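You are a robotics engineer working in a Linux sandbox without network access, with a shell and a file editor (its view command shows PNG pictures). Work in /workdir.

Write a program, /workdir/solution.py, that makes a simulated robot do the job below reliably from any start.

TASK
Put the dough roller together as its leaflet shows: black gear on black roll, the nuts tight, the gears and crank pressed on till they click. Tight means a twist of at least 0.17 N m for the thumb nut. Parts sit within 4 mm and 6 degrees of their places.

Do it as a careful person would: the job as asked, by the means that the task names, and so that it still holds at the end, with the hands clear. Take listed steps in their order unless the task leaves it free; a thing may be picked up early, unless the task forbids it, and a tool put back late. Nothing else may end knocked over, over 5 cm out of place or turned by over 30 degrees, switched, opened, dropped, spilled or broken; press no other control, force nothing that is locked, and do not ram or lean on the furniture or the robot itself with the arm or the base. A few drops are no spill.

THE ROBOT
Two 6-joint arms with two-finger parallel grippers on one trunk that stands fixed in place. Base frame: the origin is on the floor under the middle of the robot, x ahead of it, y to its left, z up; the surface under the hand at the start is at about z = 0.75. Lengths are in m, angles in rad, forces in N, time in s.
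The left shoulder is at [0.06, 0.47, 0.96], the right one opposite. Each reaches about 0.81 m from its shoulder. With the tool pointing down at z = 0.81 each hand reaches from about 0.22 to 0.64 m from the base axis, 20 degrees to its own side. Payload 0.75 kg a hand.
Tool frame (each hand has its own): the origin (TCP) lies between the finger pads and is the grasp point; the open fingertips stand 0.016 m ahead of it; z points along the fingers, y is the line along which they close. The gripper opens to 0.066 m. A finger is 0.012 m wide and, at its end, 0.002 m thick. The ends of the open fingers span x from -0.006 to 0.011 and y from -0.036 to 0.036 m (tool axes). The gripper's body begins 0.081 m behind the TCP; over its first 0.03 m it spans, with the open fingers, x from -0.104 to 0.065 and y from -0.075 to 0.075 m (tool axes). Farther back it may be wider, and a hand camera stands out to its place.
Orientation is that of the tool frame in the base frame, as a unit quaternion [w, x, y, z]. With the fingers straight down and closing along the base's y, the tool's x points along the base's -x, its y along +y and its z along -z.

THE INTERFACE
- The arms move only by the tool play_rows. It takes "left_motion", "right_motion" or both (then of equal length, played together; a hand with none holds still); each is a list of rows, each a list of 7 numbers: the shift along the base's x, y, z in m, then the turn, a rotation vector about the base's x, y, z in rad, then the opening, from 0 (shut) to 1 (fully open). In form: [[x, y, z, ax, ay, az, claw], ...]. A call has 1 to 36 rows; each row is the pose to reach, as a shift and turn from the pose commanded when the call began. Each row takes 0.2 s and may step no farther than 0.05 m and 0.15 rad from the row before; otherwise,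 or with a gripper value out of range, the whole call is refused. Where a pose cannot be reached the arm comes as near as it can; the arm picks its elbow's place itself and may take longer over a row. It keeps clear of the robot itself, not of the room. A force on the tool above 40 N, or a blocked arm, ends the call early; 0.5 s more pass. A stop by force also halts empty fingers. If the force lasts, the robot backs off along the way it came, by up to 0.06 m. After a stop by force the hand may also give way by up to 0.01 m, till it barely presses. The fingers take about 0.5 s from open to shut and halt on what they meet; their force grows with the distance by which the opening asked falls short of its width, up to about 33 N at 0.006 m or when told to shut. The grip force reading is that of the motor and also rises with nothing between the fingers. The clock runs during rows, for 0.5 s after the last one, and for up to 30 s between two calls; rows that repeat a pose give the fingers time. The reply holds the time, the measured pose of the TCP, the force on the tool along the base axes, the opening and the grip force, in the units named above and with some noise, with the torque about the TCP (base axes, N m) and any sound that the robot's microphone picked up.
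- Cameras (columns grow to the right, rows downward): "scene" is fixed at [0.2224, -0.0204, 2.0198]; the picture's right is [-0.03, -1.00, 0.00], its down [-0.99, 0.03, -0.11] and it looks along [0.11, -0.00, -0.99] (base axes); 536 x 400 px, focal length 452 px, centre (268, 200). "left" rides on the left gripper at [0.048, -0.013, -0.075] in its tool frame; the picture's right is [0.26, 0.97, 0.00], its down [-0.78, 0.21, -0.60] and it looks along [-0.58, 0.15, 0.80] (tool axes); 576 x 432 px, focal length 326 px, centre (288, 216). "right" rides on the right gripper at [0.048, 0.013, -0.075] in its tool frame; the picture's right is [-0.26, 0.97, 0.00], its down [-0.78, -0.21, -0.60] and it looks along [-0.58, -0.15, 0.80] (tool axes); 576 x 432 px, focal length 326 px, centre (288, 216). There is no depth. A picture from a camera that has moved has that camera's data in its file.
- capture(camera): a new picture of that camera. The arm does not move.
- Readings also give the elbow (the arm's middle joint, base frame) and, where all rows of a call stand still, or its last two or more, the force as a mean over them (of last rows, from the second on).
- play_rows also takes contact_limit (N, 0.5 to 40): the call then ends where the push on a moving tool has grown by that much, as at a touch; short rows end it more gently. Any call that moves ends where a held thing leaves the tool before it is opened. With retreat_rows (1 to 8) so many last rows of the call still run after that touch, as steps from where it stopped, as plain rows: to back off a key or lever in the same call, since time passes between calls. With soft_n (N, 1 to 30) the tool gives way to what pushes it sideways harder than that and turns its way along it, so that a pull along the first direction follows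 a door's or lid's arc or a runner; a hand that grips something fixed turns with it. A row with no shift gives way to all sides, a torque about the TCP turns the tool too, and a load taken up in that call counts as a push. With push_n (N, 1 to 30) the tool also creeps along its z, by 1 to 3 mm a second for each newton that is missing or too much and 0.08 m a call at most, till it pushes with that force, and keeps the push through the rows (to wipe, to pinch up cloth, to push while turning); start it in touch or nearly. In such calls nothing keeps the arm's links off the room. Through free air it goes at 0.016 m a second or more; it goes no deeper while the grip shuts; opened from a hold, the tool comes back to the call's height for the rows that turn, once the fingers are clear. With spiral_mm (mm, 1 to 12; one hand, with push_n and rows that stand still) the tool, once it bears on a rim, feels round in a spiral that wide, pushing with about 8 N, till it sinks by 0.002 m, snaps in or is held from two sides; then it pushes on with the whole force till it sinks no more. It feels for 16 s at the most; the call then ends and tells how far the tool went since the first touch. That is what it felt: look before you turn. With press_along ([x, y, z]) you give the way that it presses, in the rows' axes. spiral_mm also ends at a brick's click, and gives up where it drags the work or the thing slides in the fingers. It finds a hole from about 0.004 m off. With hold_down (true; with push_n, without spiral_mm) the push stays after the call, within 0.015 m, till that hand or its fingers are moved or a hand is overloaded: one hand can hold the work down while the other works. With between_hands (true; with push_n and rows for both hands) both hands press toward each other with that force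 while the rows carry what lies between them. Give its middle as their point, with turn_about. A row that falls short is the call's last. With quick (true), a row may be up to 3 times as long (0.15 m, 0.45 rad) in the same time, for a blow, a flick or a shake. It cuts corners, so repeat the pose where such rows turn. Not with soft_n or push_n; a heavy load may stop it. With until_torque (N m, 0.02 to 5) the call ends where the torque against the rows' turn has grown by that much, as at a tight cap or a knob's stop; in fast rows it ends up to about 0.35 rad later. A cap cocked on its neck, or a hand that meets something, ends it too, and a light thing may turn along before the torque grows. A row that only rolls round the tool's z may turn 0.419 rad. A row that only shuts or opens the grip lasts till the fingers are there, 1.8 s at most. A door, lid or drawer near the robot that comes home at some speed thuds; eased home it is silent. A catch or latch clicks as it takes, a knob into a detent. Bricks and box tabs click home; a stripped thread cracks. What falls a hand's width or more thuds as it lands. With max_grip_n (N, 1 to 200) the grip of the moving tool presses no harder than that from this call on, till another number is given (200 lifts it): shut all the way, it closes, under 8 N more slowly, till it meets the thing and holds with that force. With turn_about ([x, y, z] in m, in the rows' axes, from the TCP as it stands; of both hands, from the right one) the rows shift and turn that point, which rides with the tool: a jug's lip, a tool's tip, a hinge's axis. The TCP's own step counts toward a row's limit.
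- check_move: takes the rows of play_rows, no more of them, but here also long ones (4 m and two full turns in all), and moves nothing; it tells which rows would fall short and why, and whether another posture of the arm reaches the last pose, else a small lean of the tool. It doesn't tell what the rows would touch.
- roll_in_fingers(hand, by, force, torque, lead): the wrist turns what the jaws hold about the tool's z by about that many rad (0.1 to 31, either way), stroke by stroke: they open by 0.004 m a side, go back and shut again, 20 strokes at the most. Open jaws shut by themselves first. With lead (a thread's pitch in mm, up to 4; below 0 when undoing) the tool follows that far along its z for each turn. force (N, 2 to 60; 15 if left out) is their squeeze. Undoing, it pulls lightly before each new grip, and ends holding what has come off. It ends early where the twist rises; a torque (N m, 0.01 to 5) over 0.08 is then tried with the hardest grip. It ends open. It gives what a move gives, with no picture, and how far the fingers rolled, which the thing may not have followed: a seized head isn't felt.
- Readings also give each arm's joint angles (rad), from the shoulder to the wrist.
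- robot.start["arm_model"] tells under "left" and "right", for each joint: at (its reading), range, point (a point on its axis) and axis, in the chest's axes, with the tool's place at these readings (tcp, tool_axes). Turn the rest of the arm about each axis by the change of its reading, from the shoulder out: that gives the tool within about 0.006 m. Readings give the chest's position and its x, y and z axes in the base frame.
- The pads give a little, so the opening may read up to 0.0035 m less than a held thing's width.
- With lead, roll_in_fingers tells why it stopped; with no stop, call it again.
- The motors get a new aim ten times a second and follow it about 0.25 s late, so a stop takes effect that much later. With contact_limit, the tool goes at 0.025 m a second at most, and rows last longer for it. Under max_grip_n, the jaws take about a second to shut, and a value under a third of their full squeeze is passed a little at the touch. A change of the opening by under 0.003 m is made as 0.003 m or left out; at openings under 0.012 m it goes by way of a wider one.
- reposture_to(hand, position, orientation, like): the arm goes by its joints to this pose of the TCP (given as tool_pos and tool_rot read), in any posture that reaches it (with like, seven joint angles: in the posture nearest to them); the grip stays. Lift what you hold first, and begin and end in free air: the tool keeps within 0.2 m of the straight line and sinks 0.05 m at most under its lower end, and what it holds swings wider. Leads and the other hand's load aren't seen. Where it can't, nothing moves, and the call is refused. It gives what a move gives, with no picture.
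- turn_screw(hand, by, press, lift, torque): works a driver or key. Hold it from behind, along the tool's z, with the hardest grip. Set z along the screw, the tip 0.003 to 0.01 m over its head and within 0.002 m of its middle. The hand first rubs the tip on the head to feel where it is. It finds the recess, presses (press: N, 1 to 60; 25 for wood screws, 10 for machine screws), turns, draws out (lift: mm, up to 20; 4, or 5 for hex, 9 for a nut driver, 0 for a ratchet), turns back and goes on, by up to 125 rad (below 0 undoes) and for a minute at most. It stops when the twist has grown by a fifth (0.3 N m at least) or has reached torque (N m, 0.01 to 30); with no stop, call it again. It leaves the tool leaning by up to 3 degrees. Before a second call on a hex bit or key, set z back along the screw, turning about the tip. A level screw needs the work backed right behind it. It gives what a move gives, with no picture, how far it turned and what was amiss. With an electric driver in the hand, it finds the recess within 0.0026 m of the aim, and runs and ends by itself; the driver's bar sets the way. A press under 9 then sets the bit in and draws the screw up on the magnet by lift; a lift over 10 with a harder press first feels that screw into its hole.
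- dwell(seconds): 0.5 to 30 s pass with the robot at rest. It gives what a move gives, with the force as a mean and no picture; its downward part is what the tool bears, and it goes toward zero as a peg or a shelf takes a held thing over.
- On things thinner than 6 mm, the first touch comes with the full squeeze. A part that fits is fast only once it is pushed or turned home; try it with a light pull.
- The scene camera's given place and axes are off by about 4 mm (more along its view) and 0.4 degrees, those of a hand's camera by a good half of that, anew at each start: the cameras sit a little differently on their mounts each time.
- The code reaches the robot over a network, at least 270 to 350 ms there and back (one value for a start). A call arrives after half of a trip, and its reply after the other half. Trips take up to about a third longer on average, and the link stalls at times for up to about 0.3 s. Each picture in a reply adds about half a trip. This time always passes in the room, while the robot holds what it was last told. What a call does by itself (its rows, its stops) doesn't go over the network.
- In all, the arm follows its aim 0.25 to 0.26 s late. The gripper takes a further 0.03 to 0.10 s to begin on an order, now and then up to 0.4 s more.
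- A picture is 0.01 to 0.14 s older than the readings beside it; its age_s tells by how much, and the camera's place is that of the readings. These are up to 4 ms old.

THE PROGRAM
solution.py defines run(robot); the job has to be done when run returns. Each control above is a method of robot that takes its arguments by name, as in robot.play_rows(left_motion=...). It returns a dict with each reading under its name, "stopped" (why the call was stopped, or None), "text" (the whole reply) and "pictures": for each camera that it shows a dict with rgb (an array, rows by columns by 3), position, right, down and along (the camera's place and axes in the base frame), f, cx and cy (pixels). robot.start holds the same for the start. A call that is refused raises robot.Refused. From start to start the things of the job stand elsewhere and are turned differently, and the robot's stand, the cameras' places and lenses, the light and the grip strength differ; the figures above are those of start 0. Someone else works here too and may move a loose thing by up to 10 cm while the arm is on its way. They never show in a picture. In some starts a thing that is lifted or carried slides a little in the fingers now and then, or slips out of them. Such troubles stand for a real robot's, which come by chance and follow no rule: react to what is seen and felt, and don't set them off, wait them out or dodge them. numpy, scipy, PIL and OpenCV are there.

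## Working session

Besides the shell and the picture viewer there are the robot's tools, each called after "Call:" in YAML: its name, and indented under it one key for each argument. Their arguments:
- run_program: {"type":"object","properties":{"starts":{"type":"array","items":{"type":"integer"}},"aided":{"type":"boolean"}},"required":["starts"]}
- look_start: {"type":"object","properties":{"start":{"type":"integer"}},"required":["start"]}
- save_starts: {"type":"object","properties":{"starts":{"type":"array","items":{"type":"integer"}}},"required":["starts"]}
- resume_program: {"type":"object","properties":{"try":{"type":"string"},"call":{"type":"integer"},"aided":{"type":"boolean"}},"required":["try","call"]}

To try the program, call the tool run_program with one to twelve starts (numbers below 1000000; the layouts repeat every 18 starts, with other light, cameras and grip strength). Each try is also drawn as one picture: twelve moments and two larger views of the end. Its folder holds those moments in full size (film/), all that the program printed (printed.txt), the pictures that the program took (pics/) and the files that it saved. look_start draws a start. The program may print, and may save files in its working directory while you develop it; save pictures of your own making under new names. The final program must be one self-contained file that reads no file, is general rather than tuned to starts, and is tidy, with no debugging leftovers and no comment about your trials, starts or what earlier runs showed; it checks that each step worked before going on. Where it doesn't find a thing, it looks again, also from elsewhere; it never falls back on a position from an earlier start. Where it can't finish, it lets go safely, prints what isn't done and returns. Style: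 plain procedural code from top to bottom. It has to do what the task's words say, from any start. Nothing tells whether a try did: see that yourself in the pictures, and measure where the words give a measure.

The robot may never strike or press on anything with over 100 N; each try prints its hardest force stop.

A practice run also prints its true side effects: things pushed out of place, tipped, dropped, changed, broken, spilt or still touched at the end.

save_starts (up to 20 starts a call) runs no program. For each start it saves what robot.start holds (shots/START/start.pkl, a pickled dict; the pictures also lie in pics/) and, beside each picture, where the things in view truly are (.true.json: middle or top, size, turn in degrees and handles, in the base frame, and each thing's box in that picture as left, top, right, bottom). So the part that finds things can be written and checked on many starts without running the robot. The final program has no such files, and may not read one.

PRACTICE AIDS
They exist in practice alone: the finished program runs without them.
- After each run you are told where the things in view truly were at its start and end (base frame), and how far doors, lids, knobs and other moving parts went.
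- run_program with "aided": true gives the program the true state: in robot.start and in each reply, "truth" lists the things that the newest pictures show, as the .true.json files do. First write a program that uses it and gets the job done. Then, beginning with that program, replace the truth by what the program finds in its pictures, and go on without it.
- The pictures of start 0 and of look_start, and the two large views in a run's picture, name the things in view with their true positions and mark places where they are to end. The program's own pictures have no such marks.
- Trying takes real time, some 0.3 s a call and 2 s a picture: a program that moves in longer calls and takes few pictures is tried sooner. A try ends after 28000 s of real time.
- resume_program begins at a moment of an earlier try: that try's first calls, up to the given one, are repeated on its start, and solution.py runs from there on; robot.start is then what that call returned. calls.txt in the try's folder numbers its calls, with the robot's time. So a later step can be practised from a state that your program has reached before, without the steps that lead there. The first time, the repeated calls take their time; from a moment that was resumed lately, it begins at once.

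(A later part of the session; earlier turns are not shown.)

```bash
cd /workdir; cat src/60_moving.py src/65_survey.py src/70_grasps.py
```

```text
# ---------------------------------------------------------------- moving the arms
# The joints sag under load and stick within a band of friction. Each move aims past its goal by both, and ends with the
# aim back in the middle of the band, so that the arm stays put. What is still missing is learnt as it goes.

SAG = np.array([0, 3.5, 2.2, 12.6, 3.9, 3.4]) * 1e-3
BAND = np.array([2.6, 11, 4, 2.3, 2.6, 2.2]) * 1e-3
BAND_PER_LOAD = np.array([0, 1.23, 0.72, 0.6, 1.5, 0]) * 1e-3
LINK = {}


class Setback(Exception):
    """Something did not go as planned; the step is to be tried again."""


def call(control, **arguments):
    reply = getattr(LINK['robot'], control)(**arguments)
    take_readings(reply)
    return reply


def look(camera):
    return make_view(camera, LINK['robot'].capture(camera=camera)['pictures'][camera])


def tool_of(arm):
    return tool_pose(arm, arm['q'])


def resting_aim(arm, q):
    return q - SAG * gravity_load(arm, q) + arm['trim'].mean(0)


def reposture(arm, aim):
    """Sends the arm by its joints, which also makes its commanded pose known."""
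    T = chain(arm, aim)[0]
    x, y, z, w = Rotation.from_matrix(T[:3, :3]).as_quat().tolist()
    arm['aim'] = None
    try:
        reply = call('reposture_to', hand=arm['hand'], position=T[:3, 3].tolist(), orientation=[w, x, y, z], like=np.insert(aim, 2, 0).tolist())
    except LINK['robot'].Refused as refusal:
        raise Setback(f'posture refused: {refusal}')
    if reply['stopped']:
        raise Setback(f"stopped: {reply['stopped']}")
    arm['aim'] = aim


def play(aims, **options):
    """Plays lists of joint aims, one list of equal length for each hand that is to move."""
    for hand in aims:
        if ARMS[hand]['aim'] is None:
            reposture(ARMS[hand], resting_aim(ARMS[hand], ARMS[hand]['q']))
    hands = list(aims)
    both = np.stack([np.vstack([ARMS[hand]['aim'], aims[hand]]) for hand in hands], 1)
    flanges = np.stack([chain(ARMS[hand], both[:, k])[0] for k, hand in enumerate(hands)], 1)
    rows = []
    for k in range(1, len(both)):
        steps = np.array([difference(a, b) for a, b in zip(flanges[k], flanges[k - 1])])
        pieces = int(max(norm(steps[:, :3]).max() / 0.045, norm(steps[:, 3:]).max() / 0.14)) + 1
        rows += list(np.linspace(both[k - 1], both[k], pieces + 1)[1:])
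    for first in range(0, len(rows), 36):
        motions = {}
        for k, hand in enumerate(hands):
            arm, part = ARMS[hand], np.array(rows[first:first + 36])[:, k]
            origin = chain(arm, arm['aim'])[0]
            motions[hand + '_motion'] = [difference(T, origin).tolist() + [arm['claw']] for T in chain(arm, part)[0]]
            arm['aim'] = part[-1]
        reply = call('play_rows', **motions, **options)
        if reply['stopped'] or 'short' in reply['text']:
            for hand in hands:
                ARMS[hand]['aim'] = None
            break
    return reply


def aims_along(arm, qs, hold=2, rest=True):
    """The aims that take the joints through these angles, and the way that each joint goes last."""
    qs = np.reshape(qs, (-1, 6))
    steps = np.diff(np.vstack([arm['q'], qs]), axis=0)
    ways = np.clip(steps * np.sqrt(len(qs)) / 0.0008, -1, 1)
    band = BAND + BAND_PER_LOAD * np.abs(gravity_load(arm, qs)) + (arm['trim'][1] - arm['trim'][0]) / 2
    aims = resting_aim(arm, qs) + 0.9 * ways * band
    return np.vstack([aims] + [aims[-1]] * hold + [resting_aim(arm, qs[-1])] * rest), ways[-1]


def follow(arm, qs, learning=0.0, hold=2, **options):
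    """Moves through some postures, one a row."""
    aims, ways = aims_along(arm, qs, hold)
    reply = play({arm['hand']: aims}, **options)
    if reply['stopped']:
        raise Setback(f"stopped: {reply['stopped']}")
    missing = np.clip(np.reshape(qs, (-1, 6))[-1] - arm['q'], -0.008, 0.008)
    arm['trim'] = np.clip(arm['trim'] + learning * missing * np.array([np.clip(-ways, 0, 1), np.clip(ways, 0, 1)]) ** 2, -0.02, 0.02)
    return reply


def nearest_posture(arm, tool, like):
    options = postures(arm, tool)[0]
    distances = np.nan_to_num(np.abs(options - like).max(1), nan=9)
    if distances.min() > 0.9:
        raise Setback('out of reach')
    return options[distances.argmin()]


def straight(arm, tool, step, start=None):
    """Postures along the straight way to a tool pose."""
    q = arm['q'] if start is None else start
    origin = tool_pose(arm, q)
    change, qs = difference(tool, origin), []
    count = int(max(norm(change[:3]), 0.15 * norm(change[3:])) / step) + 1
    for share in np.arange(1, count + 1) / count:
        q = nearest_posture(arm, nudged(origin, change * share), q)
        qs.append(q)
    return np.array(qs)


def miss(arm, tool):
    gap = difference(tool, tool_of(arm))
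    return max(norm(gap[:3]), 0.08 * norm(gap[3:]))


def glide(arm, tool, step=0.012, within=None):
    """Moves the tool straight through free air and, if asked, corrects till it is within so much of the pose."""
    follow(arm, straight(arm, tool, step), 0.3)
    for _ in range(4):
        if within is None or miss(arm, tool) < within:
            break
        follow(arm, straight(arm, tool, step), 0.5)


def line_up(arm, tool, point, way, size, within=0.4 * MM):
    """Corrects the tool's pose so that a point riding on it lies true across the way. The light joints, which step more
    finely than the shoulder and the elbow, do it alone where they can."""
    along = np.outer(way, way)
    weights = np.block([[np.eye(3) - 0.8 * along, 0 * along], [0 * along, size * (0.35 * np.eye(3) + 0.65 * along)]])
    for attempt in range(8):
        now = tool_of(arm)
        gap = weights @ lever(now[:3, 3], point) @ difference(tool, now)
        if norm(gap) < within * (1 + 0.1 * attempt):
            break
        for joints in ([0, 3, 4, 5], range(6)):
            J, step = (weights @ jacobian(arm, arm['q'], point))[:, joints], np.zeros(6)
            step[joints] = np.linalg.solve(J.T @ J + 1e-4 * np.eye(len(joints)), J.T @ gap)
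            if norm(gap - J @ step[joints]) < 0.8 * within:
                break
        follow(arm, arm['q'] + step, 0.4)
    note('  line_up', attempt, round(norm(gap) * 1000, 2))  #dev


def travel(arm, goal):
    """Takes the arm through free air to a posture."""
    corners = route(arm, goal, max(arm['width'], arm['claw'] * OPEN))
    if corners is None:
        raise Setback('no free way')
    arm['trim'] *= 0.7
    qs = np.vstack([joint_line(a, b, 0.02)[1:] for a, b in zip([arm['q']] + corners, corners)])
    tools = chain(arm, np.vstack([arm['q'], qs]))[0]
    lengths = np.maximum.reduce([norm(np.diff(tools[:, :3, 3], axis=0)) / 0.036, np.abs(np.diff(np.vstack([arm['q'], qs]), axis=0)).max(1) / 0.14,
                                 np.linalg.norm(np.diff(tools[:, :3, :3], axis=0), axis=(1, 2)) / 0.18])
    progress = np.cumsum(lengths / np.clip(np.minimum(np.cumsum(lengths), np.cumsum(lengths[::-1])[::-1]) / 2 + 0.3, 0, 1))
    qs = qs[np.unique(np.r_[np.searchsorted(progress, np.arange(1, progress[-1])), len(qs) - 1])]
    stretched = np.abs(qs[:, 4]) < 0.2
    for part in np.split(np.arange(len(qs)), np.flatnonzero(np.diff(stretched)) + 1):
        if stretched[part[0]]:
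            reposture(arm, resting_aim(arm, qs[min(part[-1] + 1, len(qs) - 1)]))
        else:
            follow(arm, qs[part], hold=1)


def set_fingers(arm, width, rows=1):
    arm['claw'] = float(np.clip(width / OPEN, 0, 1))
    return play({arm['hand']: [resting_aim(arm, arm['q']) if arm['aim'] is None else arm['aim']] * rows})


def parking_posture(arm):
    return postures(arm, pose((0.24, -0.44 * arm['side'], 1.1), np.diag([-1.0, 1, -1])))[0, 0]


def park(arm):
    if np.abs(arm['q'] - parking_posture(arm)).max() > 0.2:
        travel(arm, parking_posture(arm))


# ---------------------------------------------------------------- looking round

RNG = np.random.default_rng(1)
SPOT_IN_PICTURE = unit([0, -0.25, 1])


def viewpoints(arm, targets, distances, steepness, margin, tries=600, lowest=0):
    """Random postures in which the hand's camera looks at one of the targets from free air."""
    azimuth, elevation = RNG.uniform(0, 2 * np.pi, tries), np.radians(RNG.uniform(*steepness, tries))
    R = turns(2, azimuth) @ turns(1, np.pi / 2 + elevation) @ turns(2, RNG.uniform(0, 2 * np.pi, tries))
    eyes = np.reshape(targets, (-1, 3))[RNG.integers(np.size(targets) // 3, size=tries)] - R[:, :, 2] * RNG.uniform(*distances, (tries, 1))
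    tools = poses(eyes, R @ upright_turn(SPOT_IN_PICTURE)) @ inv(arm['mount'])
    qs = postures(arm, tools[(tools[:, 2, :] @ np.c_[hand_points(OPEN), np.ones(120)].T).min(1) > lowest]).reshape(-1, 6)
    qs = qs[(np.abs(qs[:, 4]) > 0.3) & (np.abs(qs[:, 3]) < 1.9) & (qs[:, 2] > 0.45)][:tries // 4]
    return qs[clearance(arm, qs, OPEN, obstacles()[::4]) > margin] if len(qs) else qs


def joint_distance(qs, q):
    return norm((qs - q) * (2, 2, 1.5, 1, 1.5, 0.6))


def visit(arm, qs):
    """Takes a picture from each posture that can be reached, the nearest first."""
    views, qs = [], list(qs)
    park(other_arm(arm))
    while qs:
        try:
            travel(arm, qs.pop(int(joint_distance(np.array(qs), arm['q']).argmin())))
            views.append(look(arm['hand']))
        except Setback:
            pass
    return views


def sharpness_over(view, cells):
    rays = view['T'][:3, 3] - cells
    return in_sight(view, cells) * np.minimum(0.36 / norm(rays), 1) ** 2 * unit(rays)[:, 2] ** 2


def sweep(arm, cells, wanted, count):
    """Pictures that between them show these cells of the table; wanted tells how much each cell still needs."""
    qs = viewpoints(arm, cells, (0.3, 0.42), (55, 90), 0.025, 1500, 0.93)
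    if not len(qs):
        return []
    covers = np.array([sharpness_over(dict(arm['sample view'], T=T), cells) for T in tool_pose(arm, qs) @ arm['mount']])
    chosen = []
    for _ in range(count):
        best = np.argmax(covers @ wanted)
        chosen.append(qs[best])
        wanted *= 1 - 0.75 * covers[best]
        covers[joint_distance(qs, qs[best]) < 0.6] = 0
    return visit(arm, chosen)


def table_cells():
    cells = MAP[::8, ::8].reshape(-1, 3).astype(float)
    return cells[on_table(cells, 0) & (cells[:, 0] < TABLE['near'] + 0.53) & (cells[:, 1] < TABLE['right'] + 1.13)]


def survey():
    """Finds the frame and what stands round it, calibrates both arms on them and returns pictures of the whole table."""
    for arm in ARMS.values():
        reposture(arm, resting_aim(arm, arm['q']) - (0, 0.15, 0, 0, 0, 0))
        reposture(arm, resting_aim(arm, parking_posture(arm)))
    scene = look('scene')
    TABLE.update(right=-0.75)
    frame = find_landmark(scene, 'frame', clues([scene], KINDS['frame'], 1, (), 0.07)[0], 0.06, 36)
    for name, offset, reach in (('rack board', (0, 0.29, 0), 0.11), ('gear board', (0, -0.35, 0), 0.11), ('leaflet', (0.29, -0.04, 0), 0.12)):
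        find_landmark(scene, name, frame['T'][:3, 3] + offset, reach, 26)
    TABLE.update(right=-0.56)
    views = [scene]
    sightings = sightings_of(frame, views, fit(views, frame['shape'], frame['T'], belief(LYING_FLAT), (3, 2), doubt=3))
    for arm in ARMS.values():
        qs = viewpoints(arm, middle_of(frame), (0.27, 0.36), (42, 90), 0.028, 2000, 0.96)
        chosen = [qs[joint_distance(qs, arm['q']).argmin()]]
        while len(chosen) < 6:
            chosen.append(qs[np.min([joint_distance(qs, q) for q in chosen], 0).argmax()])
        seen = visit(arm, chosen)
        find_mount(arm, seen)
        arm['sample view'] = dict(seen[0], image=None, joints=dict(seen[0]['joints']))
        sightings += [sighting for view in seen for sighting in sight_frame(frame, view)]
        views += seen
    calibrate(sightings, views)
    find_table(views)
    cells = table_cells()
    wanted = np.prod([1 - 0.5 * sharpness_over(view, cells) for view in views], 0)
    for arm, count in ((ARMS['right'], 7), (ARMS['left'], 4)):
        views += sweep(arm, cells, wanted, count)
    for reaches in ((8, 6, 4, 3, 2), (3, 2)):
        sightings = []
        for thing in things_named('frame', 'rack board', 'gear board'):
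            sightings += sightings_of(thing, views, fit(views, thing['shape'], thing['T'], belief(LYING_FLAT), reaches, all_but(thing), 3))
        calibrate(sightings, views)
    find_table(views)
    return views, sightings


PARTS = {'cover': 1, 'guard': 1, 'block': 2, 'bar': 2, 'drive roll': 1, 'idler roll': 1, 'white gear': 1, 'black gear': 1, 'crank': 1,
         'nut': 4, 'tray': 1, 'chute': 1}


def take_stock(views, least):
    """Adds the parts that the views show to the known things. Returns the names of those still missing."""
    for name, count in PARTS.items():
        missing = count - len(things_named(name))
        for found in find(views, name, missing) if missing else ():
            note('stock', name, round(found['quality'], 2), truth_error(KINDS[name], found['T']))  #dev
            if found['quality'] > least:
                THINGS.append(dict(shape=KINDS[name], T=settled(KINDS[name], found['T']), state='loose', views=[]))
    return [name for name, count in PARTS.items() if len(things_named(name)) < count]


def nearer_arm(spot):
    return min(ARMS.values(), key=lambda arm: norm(spot - arm['shoulder']))


def close_views(arm, points, count, others, taken=()):
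    """Pictures of some points from near by, each from another side than the pictures already taken."""
    spot = points.mean(0)
    radius = norm(points - spot).max()
    arm['claw'] = 1.0
    qs = viewpoints(arm, spot, (0.11 + 0.8 * radius, 0.16 + 1.6 * radius), (32, 82), 0.016, 1600)
    qs = qs[np.argsort(joint_distance(qs, arm['q']))[:50]]
    cameras = tool_pose(arm, qs) @ arm['mount']
    rays = cameras[:, :3, 3] - spot
    merits = np.array([unblocked(dict(arm['sample view'], T=T), points, others).mean() ** 2 for T in cameras]) / norm(rays)
    merits *= (0.5 + unit(rays)[:, 2]) / (1 + 0.15 * joint_distance(qs, arm['q']))
    sides, chosen = [unit(view['T'][:3, 3] - spot) for view in taken], []
    while len(chosen) < min(count, len(qs)):
        k = np.argmax(merits * np.prod([np.minimum(norm(unit(rays) - side) / 0.7, 1) for side in sides], 0))
        chosen.append(qs[k])
        sides.append(unit(rays[k]))
    return visit(arm, chosen)


def marks_of(thing):
    return apply(thing['T'], thing['shape']['edge'][evenly(np.arange(len(thing['shape']['edge'])), 24)])


def inspect(thing):
    """Looks closely at a loose part to learn how it lies. If it is no longer there, it is searched for."""
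    shape, others = thing['shape'], all_but(thing)
    for attempt in range(4):
        arm, views = nearer_arm(middle_of(thing)), []
        for count in (2, 1):
            views += close_views(arm, marks_of(thing), count, others, views)
            found = examine(views, shape, middle_of(thing), 0.008 + 0.3 * shape['radius'], others, [thing['T']])
            note('inspect', shape['name'], round(found['quality'], 2), found['quality'] and truth_error(shape, found['T']))  #dev
            found['quality'] and snap('inspect', found['views'], shape, found['seen'])  #dev
            if not 0.25 < found['quality'] < 0.6:
                break
        if found['quality'] > 0.45 - 0.03 * attempt:
            thing.update(T=settled(shape, found['T']), views=found['views'])
            return
        search(thing, 0.14 if attempt == 0 else 1.5)
    raise Setback(f"the {shape['name']} is not to be found")


def search(thing, radius):
    """Looks for a part within a radius of where it was."""
    cells = table_cells()
    cells = cells[norm(cells - middle_of(thing)) < radius]
    wanted, views = np.ones(len(cells)), []
    for arm in ARMS.values() if radius > 0.5 else [nearer_arm(middle_of(thing))]:
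        arm['claw'] = 1.0
        views += sweep(arm, cells, wanted, 6 if radius > 0.5 else 4)
    for found in find(views, thing['shape']['name'], 1, all_but(thing)):
        note('search', thing['shape']['name'], round(found['quality'], 2), truth_error(thing['shape'], found['T']))  #dev
        if found['quality'] > 0.3:
            thing['T'] = settled(thing['shape'], found['T'])


# ---------------------------------------------------------------- how the parts are held and where they go

def pinch(point, axis, width, bites=(7,), cost=0.0, slack=6, pad=2.5):
    """Two facing spots on a part, in mm. bites: how far the fingertips may reach past them; slack: the room beside each open finger."""
    return dict(point=np.array(point) * MM, axis=unit(axis), width=width * MM, bites=np.array(bites) * MM, cost=cost,
                opening=np.clip(width + 2 * slack, 13, 66) * MM, pad=pad * MM)


def across_x(degrees):
    return np.array([0, np.cos(np.radians(degrees)), np.sin(np.radians(degrees))])


ROLL_PINCHES = [pinch((x, 0, 0), EY, 30, (7, 4), abs(x) / 12, 4) for x in (3, -12, 18)]
GEAR_PINCHES = [pinch((20, 0, 0), EY, 18, (5, 3), 0, 4), pinch((6, 0, 0), EY, 33, (6,), 1.5, 4), pinch((12, 0, 0), EX, 24, (7,), 2)]
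PINCHES = {
    'frame': [pinch((x, y, 82), EY, 24.8, (8,)) for x in (-70.1, 70.1) for y in (-42.6, 42.6)] + [pinch((x, 0, 58), EX, 15.8, (8,), 0.3) for x in (-70.1, 70.1)],
    'tray': [pinch((x, 61.3, 12), EY, 1.4, (7, 4), abs(x) / 30) for x in (0, -12, 12, -28, 28)] + [pinch((46.3, y, 12), EX, 1.4, (7, 4), abs(y) / 30) for y in (0, -30, 30)],
    'block': [pinch((0, 0, 18), EX, 23, (9, 5)), pinch((0, 22, 9), EX, 23, (6,), 1.2), pinch((0, 0, 13), EZ, 26, (7,), 0.5), pinch((0, 25, 13), EZ, 26, (7,), 1.2)]
             + [pinch((x, 0, 22), EY, 59.2, (4, 2), 1.2) for x in (0, 2)] + [pinch((x, 0, 21), EY, 20.2, (3,), 1.8, 2) for x in (0, 7)],
    'drive roll': ROLL_PINCHES,
    'idler roll': ROLL_PINCHES,
    'bar': [pinch((0, 0, 15), EX, 12, (6, 3)), pinch((0, 0, 16), EY, 40, (5, 3), 0.5), pinch((3, 0, 18), EY, 40, (5, 3), 0.7), pinch((0, 0, 10), EZ, 20, (5,), 0.8), pinch((0, 32, 4), EX, 16, (3,), 1.5)],
    'nut': [pinch((0, 0, 11), EY, 24, (7, 4), 0, 5, 0), pinch((0, 0, 8.5), EZ, 17, (6,), 0.8)],
    'white gear': GEAR_PINCHES,
    'black gear': GEAR_PINCHES,
    'cover': [pinch((1, 0, 106), EY, 11.4, (8, 4)), pinch((1, 0, 106), EX, 20, (8, 4), 0.4)]
             + [pinch((-7, y, z), EY, 2.5, (6,), 1.5) for y in (-37.75, 37.75) for z in (4, 50)] + [pinch((0, y, 60), EX, 31.4, (8,), 1.5) for y in (-36, 36)]
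             + [pinch((14, y, 55), EY, width, (6,), 1.2, 3) for y, width in ((-31.15, 15.7), (15.4, 47.2))],
    'crank': [pinch((15.5, 0, 0), across_x(a), 19.8, (6, 4), 0, 5) for a in range(0, 180, 15)]
             + [pinch((x, 0, -52), across_x(a), 19.2, (6,), 1.5, 5) for a in range(0, 180, 45) for x in (22, 42)] + [pinch((7.25, 0, -26), EX, 4.5, (4,), 1.5)],
    'guard': [pinch((x, 12, 54), EY, 27.9, (9,), abs(x) / 40) for x in (0, -30, 30)] + [pinch((x, 0, 36), EY, 3.8, (8,), 1) for x in (-42, 42)]
             + [pinch((x, 15, 54), EZ, 4, (5, 2), 0.5 + abs(x) / 60, 4) for x in (0, -44, 44)]
             + [pinch((x, y, z), across_x(a), width, (0, -1.2), 1 + abs(x) / 30, 3) for x in (0, -20, 20)
                for y, z, a, width in ((1.9, 28, 90, 56), (7.35, 27.65, 78, 58), (11.5, 27.4, 70, 60.8))],
    'chute': [pinch((x, y, 54.2 + 0.522 * (y + 25.2)), EX, 2.5, (4.5, 2.5), abs(y) / 40) for x in (-51.45, 51.45) for y in (-15, 3, 21)]
             + [pinch((x, 0, 12), EY, 3.6, (7,), 1 + abs(x) / 60) for x in (0, -45, 45)]
             + [pinch((0, y, 44.2 + 0.522 * (y + 25.2)), across_x(117.6), 2.7, (7,), 0.5) for y in (-17, 23)]}


def twins_of(shape):
    """The turns that leave a shape looking the same."""
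    if shape['round_about'] is not None:
        return poses(np.zeros(3), turns(int(shape['round_about'].argmax()), np.radians(np.arange(0, 360, 15))))
    return poses(np.zeros(3), turns(2, np.radians([0, 180] if shape['twofold'] else [0])))


def grasps_of(shape):
    """All grasps in which the gripper fits round a shape; 'tools' holds the tool's pose in the shape's axes for each twin."""
    if 'grasps' not in shape:
        shape['grasps'], points, known = [], np.vstack([shape['edge'], shape['skin'][::2]]), set()
        for spot in PINCHES[shape['name']]:
            x = EX if abs(spot['axis'][0]) < 0.9 else EY
            spins = np.c_[x, spot['axis'], np.cross(x, spot['axis'])] @ turns(1, np.radians(np.arange(0, 360, 15)))
            for R in np.vstack([spins, spins * (-1, -1, 1)]):
                for rank, bite in enumerate(spot['bites']):
                    tools = twins_of(shape) @ pose(spot['point'] - R @ (spot['pad'], 0, TIP - bite), R)
                    keys = {tuple(np.round(tool.ravel() * 2000 + 0.123)) for tool in tools}
                    if not keys & known:
                        known |= keys
                        held = apply(inv(tools[0]), points)
                        if hand_gap(held, spot['width']).min() > -0.0007 and hand_gap(np.vstack([held, held[::3] + 0.015 * EZ]), spot['opening']).min() > 0.0012:
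                            shape['grasps'].append(dict(spot, tools=tools, cost=spot['cost'] + 0.3 * rank))
    return shape['grasps']


def seat(name, place, entry, way=-EZ):
    """A part's place in the frame's axes, the way it goes in and how far before its place it first meets something (mm)."""
    return dict(name=name, T=pose(np.array(place) * MM), entry=entry * MM, way=way, thing=None)


STEPS = ([seat('tray', (0, 0, 11.5), 77)] + [seat('block', (x, 0, 66), 26) for x in (-70.1, 70.1)]
         + [seat('idler roll', (0, 15.5, 84), 20), seat('drive roll', (0, -15.5, 84), 20)] + [seat('bar', (x, 0, 92), 22) for x in (-70.1, 70.1)]
         + [seat('nut', (x, y, 100), 14) for x, y in ((70.1, 44.1), (-70.1, -44.1), (-70.1, 44.1), (70.1, -44.1))]
         + [seat('black gear', (87, 15.5, 84), 22.5, -EX), seat('white gear', (87, -15.5, 84), 50.5, -EX), seat('cover', (98, 0, 11.5), 90),
            seat('crank', (117, -15.5, 84), 20.5, -EX), seat('guard', (0, -46.1, 60.5), 27.5), seat('chute', (0, 46.1, 60.5), 27.5)])


def frame_pose():
    return things_named('frame')[0]['T']
```

```bash
cd /workdir; cat src/72_planning.py src/75_handling.py src/80_fitting.py
```

```text
# ---------------------------------------------------------------- planning who carries a part, and by way of where

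HANDS = ('left', 'right')
STAND_OFF = 0.045
HOP_COST = 3.0
STANDS = {'drive roll': (), 'idler roll': (), 'white gear': (EX, -EX), 'black gear': (EX, -EX), 'block': (EZ, EX, EY), 'nut': (EZ, EX),
          'bar': (EZ, EX), 'cover': (EZ, EX, -EX), 'guard': KINDS['guard']['rests'][:2], 'chute': KINDS['chute']['rests'][:2]}


def backed(tool, distance):
    return shifted(tool, -distance * tool[:3, 2])


def posture_cost(q):
    """Postures are poor with the elbow stretched, the wrist straight or a joint near its end."""
    ends = np.minimum(q - LOW, HIGH - q)[..., 3:].min(-1)
    cost = (8 * np.maximum(0.8 - q[..., 2], 0) ** 2 + 10 * np.maximum(0.6 - np.abs(q[..., 4]), 0) ** 2 + 20 * np.maximum(0.35 - ends, 0) ** 2
            + 100 * np.maximum(q[..., 1] - HIGH[1] + 0.12, 0) ** 2 + 0.3 * (np.abs(q[..., 3]) > 1.9))
    return np.where((q[..., 2] > 0.45) & (np.abs(q[..., 4]) > 0.22) & (ends > 0.1), cost, np.inf)


def lean_cost(tools, way):
    return 0.8 * (1 - tools[..., :3, 2] @ unit(way))


def stance(arm, tool, grasp, way, cloud):
    """The cost and posture of holding a part that comes or leaves along the way, with room for the open hand to come and go."""
    tools = np.array([tool, backed(tool, STAND_OFF / 3), backed(tool, STAND_OFF), shifted(tool, -way / 2), shifted(tool, -way)])
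    gap = hand_room(tools[:1], grasp['opening'], cloud, 0.006)[0]
    if gap < 0.0008:
        return np.inf, None
    qs = postures(arm, tools)
    costs = np.where(np.abs(qs - qs[0]).max((0, 2)) < 0.8, posture_cost(qs[0]), np.inf)
    costs[~((qs[..., 2] > 0.38) & (qs[..., 4] * np.sign(qs[0, :, 4]) > 0.15)).all(0)] = np.inf
    for k in np.argsort(costs):
        if costs[k] < np.inf and arm_room(arm, qs[:, k], True).min() > 0.008:
            gap = min(gap, hand_room(tools[1:3], grasp['opening'], cloud, 0.006).min(), hand_room(tools[[0, 3, 4]], grasp['width'], cloud, 0.006).min())
            if gap > 0.0008:
                return costs[k] + lean_cost(tool, way) + 0.08 * max(5 - gap / MM, 0) ** 2, qs[0, k]
    return np.inf, None


def site(places, way, grasps, extra=0.0):
    """Some poses of a part, with a first, hopeful cost for each hand, grasp and twin."""
    places, tools = np.reshape(places, (-1, 4, 4)), np.array([grasp['tools'] for grasp in grasps])
    costs = np.full((len(places), 2) + tools.shape[:2], np.inf, np.float32)
    corners = np.c_[hand_points(0.013)[[0, 1, 2, 3, 4, 5, 6, 7] + list(range(48, 84))], np.ones(44)]
    for k, T in enumerate(places):
        placed = T @ tools
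        fits = (placed[..., 2, :] @ corners.T).min(-1) > TABLE_Z - 0.003
        for h, hand in enumerate(HANDS):
            near = fits & (norm(placed[..., :3, :] @ (0, 0, -0.2, 1) - ARMS[hand]['shoulder']) < 0.603)
            if near.any():
                costs[k, h][near] = posture_cost(postures(ARMS[hand], placed[near])).min(1) + lean_cost(placed[near], way)
    extra = np.zeros(len(places)) + extra
    costs += extra[:, None, None, None]
    return dict(places=places, way=way, extra=extra, costs=costs, least=costs.min(3), known={})


def free_spots(radius, cloud, keep_out):
    """Flat, free spots for a thing of this size: some near each arm and some that both may reach. Also how tight each is."""
    cells = MAP[::3, ::3].reshape(-1, 3).astype(float)
    ring = cells[:, None] + np.c_[circle(radius + 0.004, sides=8), np.zeros(8)]
    floors = floor_under(ring)
    cells[:, 2] = floors[:, 0]
    freedom = np.minimum(cKDTree(np.vstack([cloud, keep_out])[:, :2]).query(cells[:, :2])[0] - radius, room_gap(cells + 0.1 * EZ) - radius)
    good = (np.ptp(floors, axis=1) == 0) & (cells[:, 2] < BOARD_Z + 0.001) & on_table(cells, radius + 0.012) & (freedom > 0.006)
    good &= room_gap(ring + 0.02 * EZ).min(1) > 0.004
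    cells, tightness = cells[good], np.maximum(1 - freedom[good] / 0.05, 0)
    left, right = (norm(cells - ARMS[hand]['shoulder'] * (1, 1, 0) - cells * EZ) for hand in HANDS)
    chosen = []
    for distance, count in ((np.abs(left - 0.45), 3), (np.abs(right - 0.45), 3), (np.maximum(left, right), 4), (left + right + np.maximum(left - 0.57, 0) * 3, 2),
                            (left + right + np.maximum(right - 0.57, 0) * 3, 2)):
        merits = -distance - 0.08 * tightness ** 2
        for _ in range(count if len(cells) else 0):
            for k in chosen:
                merits[norm(cells - cells[k]) < 0.05] = -np.inf
            chosen += [merits.argmax()] * int(merits.max() > -np.inf)
    return cells[chosen], tightness[chosen]


def staging(shape, grasps, cloud, keep_out=np.zeros((0, 3))):
    """Poses in which a part may be put down for a while."""
    places, extra = [], []
    for up in STANDS.get(shape['name'], shape['rests']):
        corners = (shape['corners'] - shape['middle']) @ upright_turn(up).T
        turning = shape['round_about'] is None or abs(up @ shape['round_about']) < 0.9
        yaws = turns(2, np.radians(np.arange(0, 180 if shape['twofold'] and up[2] > 0.9 else 360, 30 if turning else 360)))
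        for spot, tightness in zip(*free_spots(norm(corners[:, :2]).max(), cloud, keep_out)):
            for R in yaws @ upright_turn(up):
                places.append(pose(spot - corners[:, 2].min() * EZ - R @ shape['middle'], R))
                extra.append(0.3 * tightness)
    return site(places, -0.04 * EZ, grasps, np.array(extra))


def settle(where, k, h, g, grasps, cloud):
    """Checks the best twin of a hopeful entry in full. Returns the cost, the tool's pose and the posture once it has stood the check."""
    twin = where['costs'][k, h, g].argmin()
    if (k, h, g, twin) in where['known']:
        return where['known'][k, h, g, twin]
    tool = where['places'][k] @ grasps[g]['tools'][twin]
    cost, q = stance(ARMS[HANDS[h]], tool, grasps[g], where['way'], nearby(cloud, tool[None, :3, 3], 0.27))
    where['known'][k, h, g, twin] = dict(tool=tool, q=q, T=tool @ inv(grasps[g]['tools'][0]), arm=ARMS[HANDS[h]], grasp=grasps[g], site=where)
    where['costs'][k, h, g, twin] = cost + where['extra'][k]
    where['least'][k, h, g] = where['costs'][k, h, g].min()
    return None


def cheapest_way(start, between, goal, grasps, cloud):
    """The cheapest chain of holds from the start to the goal, through up to three places between. Returns its cost and its holds."""
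    own = np.array([grasp['cost'] for grasp in grasps], np.float32)
    for _ in range(3000):
        onward, resting = [goal['least'].min(0, initial=np.inf) + own], []
        for _ in range(3 if between and len(between['places']) else 0):
            resting.append((between['least'] + onward[-1]).min((1, 2)))
            onward.append((between['least'] + resting[-1][:, None, None]).min(0) + own + HOP_COST)
        totals = start['least'][0] + np.array(onward)
        hops, h, g = np.unravel_index(totals.argmin(), totals.shape)
        if totals.min() == np.inf:
            break
        entries = [(start, 0, h, g)]
        for level in range(hops - 1, -1, -1):
            k = (between['least'][:, h, g] + resting[level]).argmin()
            entries.append((between, k, h, g))
            h, g = np.unravel_index((between['least'][k] + onward[level]).argmin(), onward[level].shape)
            entries.append((between, k, h, g))
        entries.append((goal, goal['least'][:, h, g].argmin(), h, g))
        holds = [settle(*entry, grasps, cloud) for entry in entries]
        if all(holds):
            return totals.min(), holds
    return np.inf, None


def seat_site(step, grasps):
    """The seat as a goal. The crank may go on turned about its shaft; a nut needs the tool along its stud."""
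    T, way = frame_pose() @ step['T'], frame_pose()[:3, :3] @ step['way']
    if step['name'] == 'crank':
        angles = np.radians(np.arange(-120, 121, 15))
        return site(T @ poses(np.zeros(3), turns(0, angles)), way * (step['entry'] + 0.015), grasps, 0.5 * np.abs(angles))
    if step['name'] == 'nut':
        goal = site(shifted(T, -way * step['entry']), way * 0.015, grasps)
        askew = np.array([grasp['tools'][0][2, 2] > -0.99 for grasp in grasps])
        goal['costs'][:, :, askew] = goal['least'][:, :, askew] = np.inf
        return goal
    return site(T, way * (step['entry'] + 0.015), grasps)


def plan(thing, step, ignored=()):
    """The first carry toward a step's seat: (the hold at the start, the hold at the end, whether that is the seat)."""
    grasps, cloud = grasps_of(thing['shape']), obstacles(thing, *ignored)
    start, goal = site(thing['T'], way_out(thing), grasps), seat_site(step, grasps)
    cost, holds = cheapest_way(start, None, goal, grasps, cloud)
    if cost > HOP_COST + 1.5:
        holds = cheapest_way(start, staging(thing['shape'], grasps, cloud), goal, grasps, cloud)[1] or holds
    return holds and (holds[0], holds[1], len(holds) == 2)


def way_out(thing):
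    """The way along which a part came to where it is: back along it the part comes free."""
    return thing.get('way', -0.045 * EZ)


# ---------------------------------------------------------------- picking up and putting down

def sight(thing):
    """Looks once more at a part that the hand is about to take. Returns its pose as this hand sees it from here."""
    shape, views, others = thing['shape'], thing['views'], all_but(thing)
    found = fit(views, shape, thing['T'], belief([0.004] * 3 + [0.1] * 3), (10, 7, 5, 3, 2), others, 2.5)
    last = judge(views[-1:], shape, dict(counts=found['counts'][-1:], edges=found['edges'][-1:], seen=found['seen'][-1:]), others)
    note('  sight', round(last['quality'], 2), found['counts'][-1], difference(found['seen'][-1], thing['T'])[:3] * 1000)  #dev
    snap('sight', views[-1:], shape, found['seen'][-1:])  #dev
    if last['quality'] < 0.3 or mismatch(shape, found['seen'][-1], thing['T']) > 0.012:
        raise Setback(f"the {shape['name']} is not where it was")
    return aligned(shape, found['seen'][-1], thing['T'])


def grip(arm, grasp):
    """Shuts the fingers and checks that they have met something as wide as the grasp."""
    set_fingers(arm, 0, 2)
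    note('  grip', round(arm['width'] * 1000, 1), 'of', round(grasp['width'] * 1000, 1))  #dev
    return max(grasp['width'] - 0.005, 0.3 * grasp['width']) < arm['width'] < grasp['width'] + 0.003


def let_go(arm, opening):
    """Eases the arm, opens the fingers and draws the hand back."""
    thing, arm['held'] = arm['held'], None
    if thing:
        thing.update(T=tool_of(arm) @ thing['in hand'], state='loose', views=[])
    follow(arm, arm['q'], hold=0)
    set_fingers(arm, opening, 2)
    tool = tool_of(arm)
    for distance in (STAND_OFF, 0.6 * STAND_OFF, 0.3 * STAND_OFF):
        if np.isfinite(postures(arm, backed(tool, distance))).any():
            return glide(arm, backed(tool, distance), 0.008)


def approach(thing, hold):
    """Brings the open hand round a part, steered by its camera. Returns the part's pose as the hand last saw it."""
    arm, grasp, shape = hold['arm'], hold['grasp'], thing['shape']
    on_part, T = inv(thing['T']) @ hold['tool'], thing['T']
    park(other_arm(arm))
    arm['claw'] = grasp['opening'] / OPEN
    travel(arm, straight(arm, backed(hold['tool'], STAND_OFF), 0.02, hold['q'])[-1])
    near = 0.004 + min(0.02, np.max(TIP - apply(inv(on_part), shape['corners'])[:, 2]))
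    for distance in (near + 0.004, near):
        thing['views'] = thing['views'][-3:] + [look(arm['hand'])]
        T = sight(thing)
        tool = T @ on_part
        if distance > near:
            glide(arm, backed(tool, distance))
        else:
            line_up(arm, backed(tool, distance), tool[:3, 3], tool[:3, 2], 0.02, max(0.0005, (grasp['opening'] - grasp['width']) / 12))
    low = room_gap(apply(hold['tool'], hand_points(grasp['opening'])[:8])).min() < 0.0012
    glide(arm, shifted(tool, -0.003 * EZ * low), 0.005, None if low else 0.0012)
    note('  at grasp', difference(tool_of(arm), tool)[:3] * 1000, 'low' * int(low))  #dev
    return T


def centred(tool, T, grasp):
    """The part's pose in tool axes once the shutting fingers have squared it between them."""
    in_hand = inv(tool) @ T
    planned = inv(grasp['tools'][0])
    point, axis = apply(in_hand, grasp['point']), in_hand[:3, :3] @ planned[1, :3]
    return nudged(in_hand, np.r_[-point[1] * EY, np.cross(axis, EY)], point)


def see_held(arm, view, slack=1.0):
    """Finds the held part's pose in the fingers."""
    thing, tool = arm['held'], tool_pose(arm, view['joints'][arm['hand']])
    shape, expected = thing['shape'], tool @ thing['in hand']
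    if arm['width'] < max(thing['gripped'] - 0.004, 0.4 * thing['gripped']):
        thing.update(state='loose', views=[])
        arm['held'] = None
        raise Setback(f"the {shape['name']} has slipped out of the fingers")
    L = lever(expected[:3, 3], apply(tool, (0, 0, 0.01)))
    prior = L.T @ belief(slack * np.array([0.0012, 0.0004, 0.0012, 0.03, 0.06, 0.02]), tool[:3, :3]) @ L
    fits = []
    for spin in (0, 0.1, -0.1, 0.25, -0.25):
        guess = nudged(expected, np.r_[0, 0, 0, spin * tool[:3, 1]], apply(tool, (0, 0, 0.01)))
        fits.append(judge([view], shape, fit([view], shape, guess, prior, (14, 9, 6, 4, 3, 2), (), 0.05, guess), ()))
        if fits[0]['quality'] > 0.9 * thing.get('held quality', 0.65):
            break
    found = max(fits, key=lambda f: f['quality'])
    in_hand = inv(tool) @ aligned(shape, found['T'], expected)
    note('  held', round(found['quality'], 2), found['counts'], len(fits), difference(in_hand, thing['in hand']) * [1000, 1000, 1000, 57, 57, 57], round(arm['width'] * 1000, 1))  #dev
    snap('held', [view], shape, found['seen'])  #dev
    if found['quality'] > 0.25:
        thing.update({'in hand': in_hand, 'held quality': found['quality']})
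    thing['T'] = tool @ thing['in hand']


def pick(thing, hold):
    arm, grasp = hold['arm'], hold['grasp']
    twin = inv(thing['T']) @ hold['T']
    T = approach(thing, hold) @ twin
    tool = tool_of(arm)
    if not grip(arm, grasp):
        let_go(arm, grasp['opening'])
        raise Setback(f"the fingers missed the {thing['shape']['name']}")
    thing.pop('held quality', None)
    thing.update({'state': 'held', 'in hand': centred(tool, T, grasp), 'gripped': arm['width'], 'grasp': grasp})
    arm['held'] = thing
    glide(arm, shifted(tool_of(arm), -way_out(thing)), 0.006)
    thing.pop('way', None)
    see_held(arm, look(arm['hand']))


def tool_for(arm, T):
    return T @ inv(arm['held']['in hand'])


def carry_to(arm, T, like):
    """Carries the held part through free air to a pose and looks at it there."""
    travel(arm, nearest_posture(arm, tool_for(arm, T), like))
    view = look(arm['hand'])
    see_held(arm, view)
    return view


def set_down(arm, hold):
    """Stands the held part on the table."""
    thing = arm['held']
    carry_to(arm, shifted(hold['T'], 0.035 * EZ), hold['q'])
    glide(arm, tool_for(arm, shifted(hold['T'], 0.004 * EZ)), 0.008)
    for depth in (0.003, 0.006):
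        goal = tool_for(arm, shifted(hold['T'], -depth * EZ))
        follow(arm, straight(arm, goal, 0.002))
        note('  down', depth, difference(tool_of(arm), goal)[:3] * 1000)  #dev
        if tool_of(arm)[2, 3] - goal[2, 3] > 0.002:
            break
    let_go(arm, thing['grasp']['opening'])
    thing['T'] = settled(thing['shape'], thing['T'])


# ---------------------------------------------------------------- putting parts into their seats

def frame_seen(view):
    """The frame's pose as this view shows it, which takes the arm's remaining error out."""
    frame = things_named('frame')[0]
    found = fit([view], frame['shape'], frame['T'], belief([0.001, 0.001, 0.0003, 0.001, 0.001, 0.005]), (10, 7, 5, 3, 2), all_but(frame), 2)
    note('  frame', found['edges'], found['counts'], difference(found['seen'][0], frame['T']) * [1000, 1000, 1000, 57, 57, 57])  #dev
    snap('frame', [view], frame['shape'], found['seen'], all_but(frame))  #dev
    return found['seen'][0] if found['edges'][0] > 0.25 and found['counts'][0] > 30 else frame['T']


def leading_point(shape, T, way):
    """The middle of the side of a part that goes in first."""
    corners = apply(T, shape['corners'])
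    return T[:3, 3] + way * np.max((corners - T[:3, 3]) @ way)


def push(arm, tool, way, step=0.002):
    """Moves the tool toward a pose that may lie beyond a contact. Returns how far it stays short of it along the way."""
    follow(arm, straight(arm, tool, step))
    return (tool[:3, 3] - tool_of(arm)[:3, 3]) @ way


def hover(arm, place, step, height, offset=np.zeros(3)):
    """Lines the held part up with its seat (place, in the frame's axes), at a height before it. Returns the seat's pose."""
    shape = arm['held']['shape']
    for _ in range(3):
        view = look(arm['hand'])
        see_held(arm, view)
        frame = frame_seen(view)
        T, way = shifted(frame @ place, frame[:3, :3] @ offset), frame[:3, :3] @ step['way']
        tool = tool_for(arm, shifted(T, -way * height))
        far = miss(arm, tool)
        if far > 0.003:
            glide(arm, tool, 0.006)
        line_up(arm, tool, leading_point(shape, shifted(T, -way * height), way), way, min(shape['radius'], 0.05))
        if far < 0.006:
            break
    return T, way


def enter(arm, hold, step):
    """Brings the held part to its seat and starts it in. Returns the seat's pose and the way in."""
    place, way = inv(frame_pose()) @ hold['T'], frame_pose()[:3, :3] @ step['way']
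    travel(arm, nearest_posture(arm, tool_for(arm, shifted(hold['T'], -way * (step['entry'] + 0.013))), hold['q']))
    across = np.eye(3)[np.abs(step['way']) < 0.5]
    for offset in np.array([(0, 0), (0, 0), (1, 0), (-1, 0), (0, 1), (0, -1), (1.3, 1.3), (-1.3, -1.3), (1.3, -1.3), (-1.3, 1.3)]) @ across * MM:
        T, way = hover(arm, place, step, step['entry'] + 0.003, offset)
        tool = tool_for(arm, shifted(T, -way * (step['entry'] - 0.006)))
        short = push(arm, tool, way)
        note('  entry', offset * 1000, round(short * 1000, 1), difference(tool_of(arm), tool)[:3] * 1000)  #dev
        if short < 0.003:
            return T, way
        glide(arm, shifted(tool_of(arm), -way * 0.005), 0.004)
    raise Setback(f"the {step['name']} does not go in")


def lower_in(arm, hold, step):
    """Puts a loosely fitting part into its seat and lets go."""
    thing = arm['held']
    T, way = enter(arm, hold, step)
    for depth in list(np.arange(step['entry'] - 0.024, 0.004, -0.018)) + [0.002, -0.004]:
        short = push(arm, tool_for(arm, shifted(T, -way * depth)), way, 0.003)
        note('  lower', round(depth * 1000), round(short * 1000, 1))  #dev
        if short + depth > 0.004 and short > 0.003:
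            short = push(arm, tool_for(arm, shifted(T, -way * (depth + short - 0.012))), way, 0.003)
            note('  harder', round(short * 1000, 1))  #dev
            if short > 0.009:
                break
    let_go(arm, thing['grasp']['opening'])


def check_seat(arm, thing, step):
    """Measures how a part sits in the frame. Returns its offset from its place: a shift and a turn in the frame's axes."""
    frame, shape = things_named('frame')[0], thing['shape']
    others = all_but(thing)
    views = [look(arm['hand'])]
    views += close_views(arm, marks_of(thing), 1, others, views)
    anchors = fit(views, frame['shape'], frame['T'], belief([0.002, 0.002, 0.0003, 0.001, 0.001, 0.01]), (10, 7, 5, 3, 2), all_but(frame), 2)
    for view, seen, edges in zip(views, anchors['seen'], anchors['edges']):
        if edges > 0.25:
            view['T'] = frame['T'] @ inv(seen) @ view['T']
    home = aligned(shape, frame['T'] @ step['T'], thing['T'])
    found = max([judge(views, shape, fit(views, shape, T, belief([0.004] * 3 + [0.08] * 3), (8, 6, 4, 3, 2), others, 0.5), others)
                 for T in (home, thing['T'])], key=lambda f: f['quality'])
    thing.update(T=aligned(shape, found['T'], home), views=views)
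    offset = difference(inv(frame['T']) @ thing['T'], inv(frame['T']) @ home)
    note('  seat', round(found['quality'], 2), found['counts'], offset * [1000, 1000, 1000, 57, 57, 57], 'truth', truth_seat(step))  #dev
    snap('seat', views, shape, found['seen'], others)  #dev
    return offset if found['quality'] > 0.25 else np.ones(6)
```

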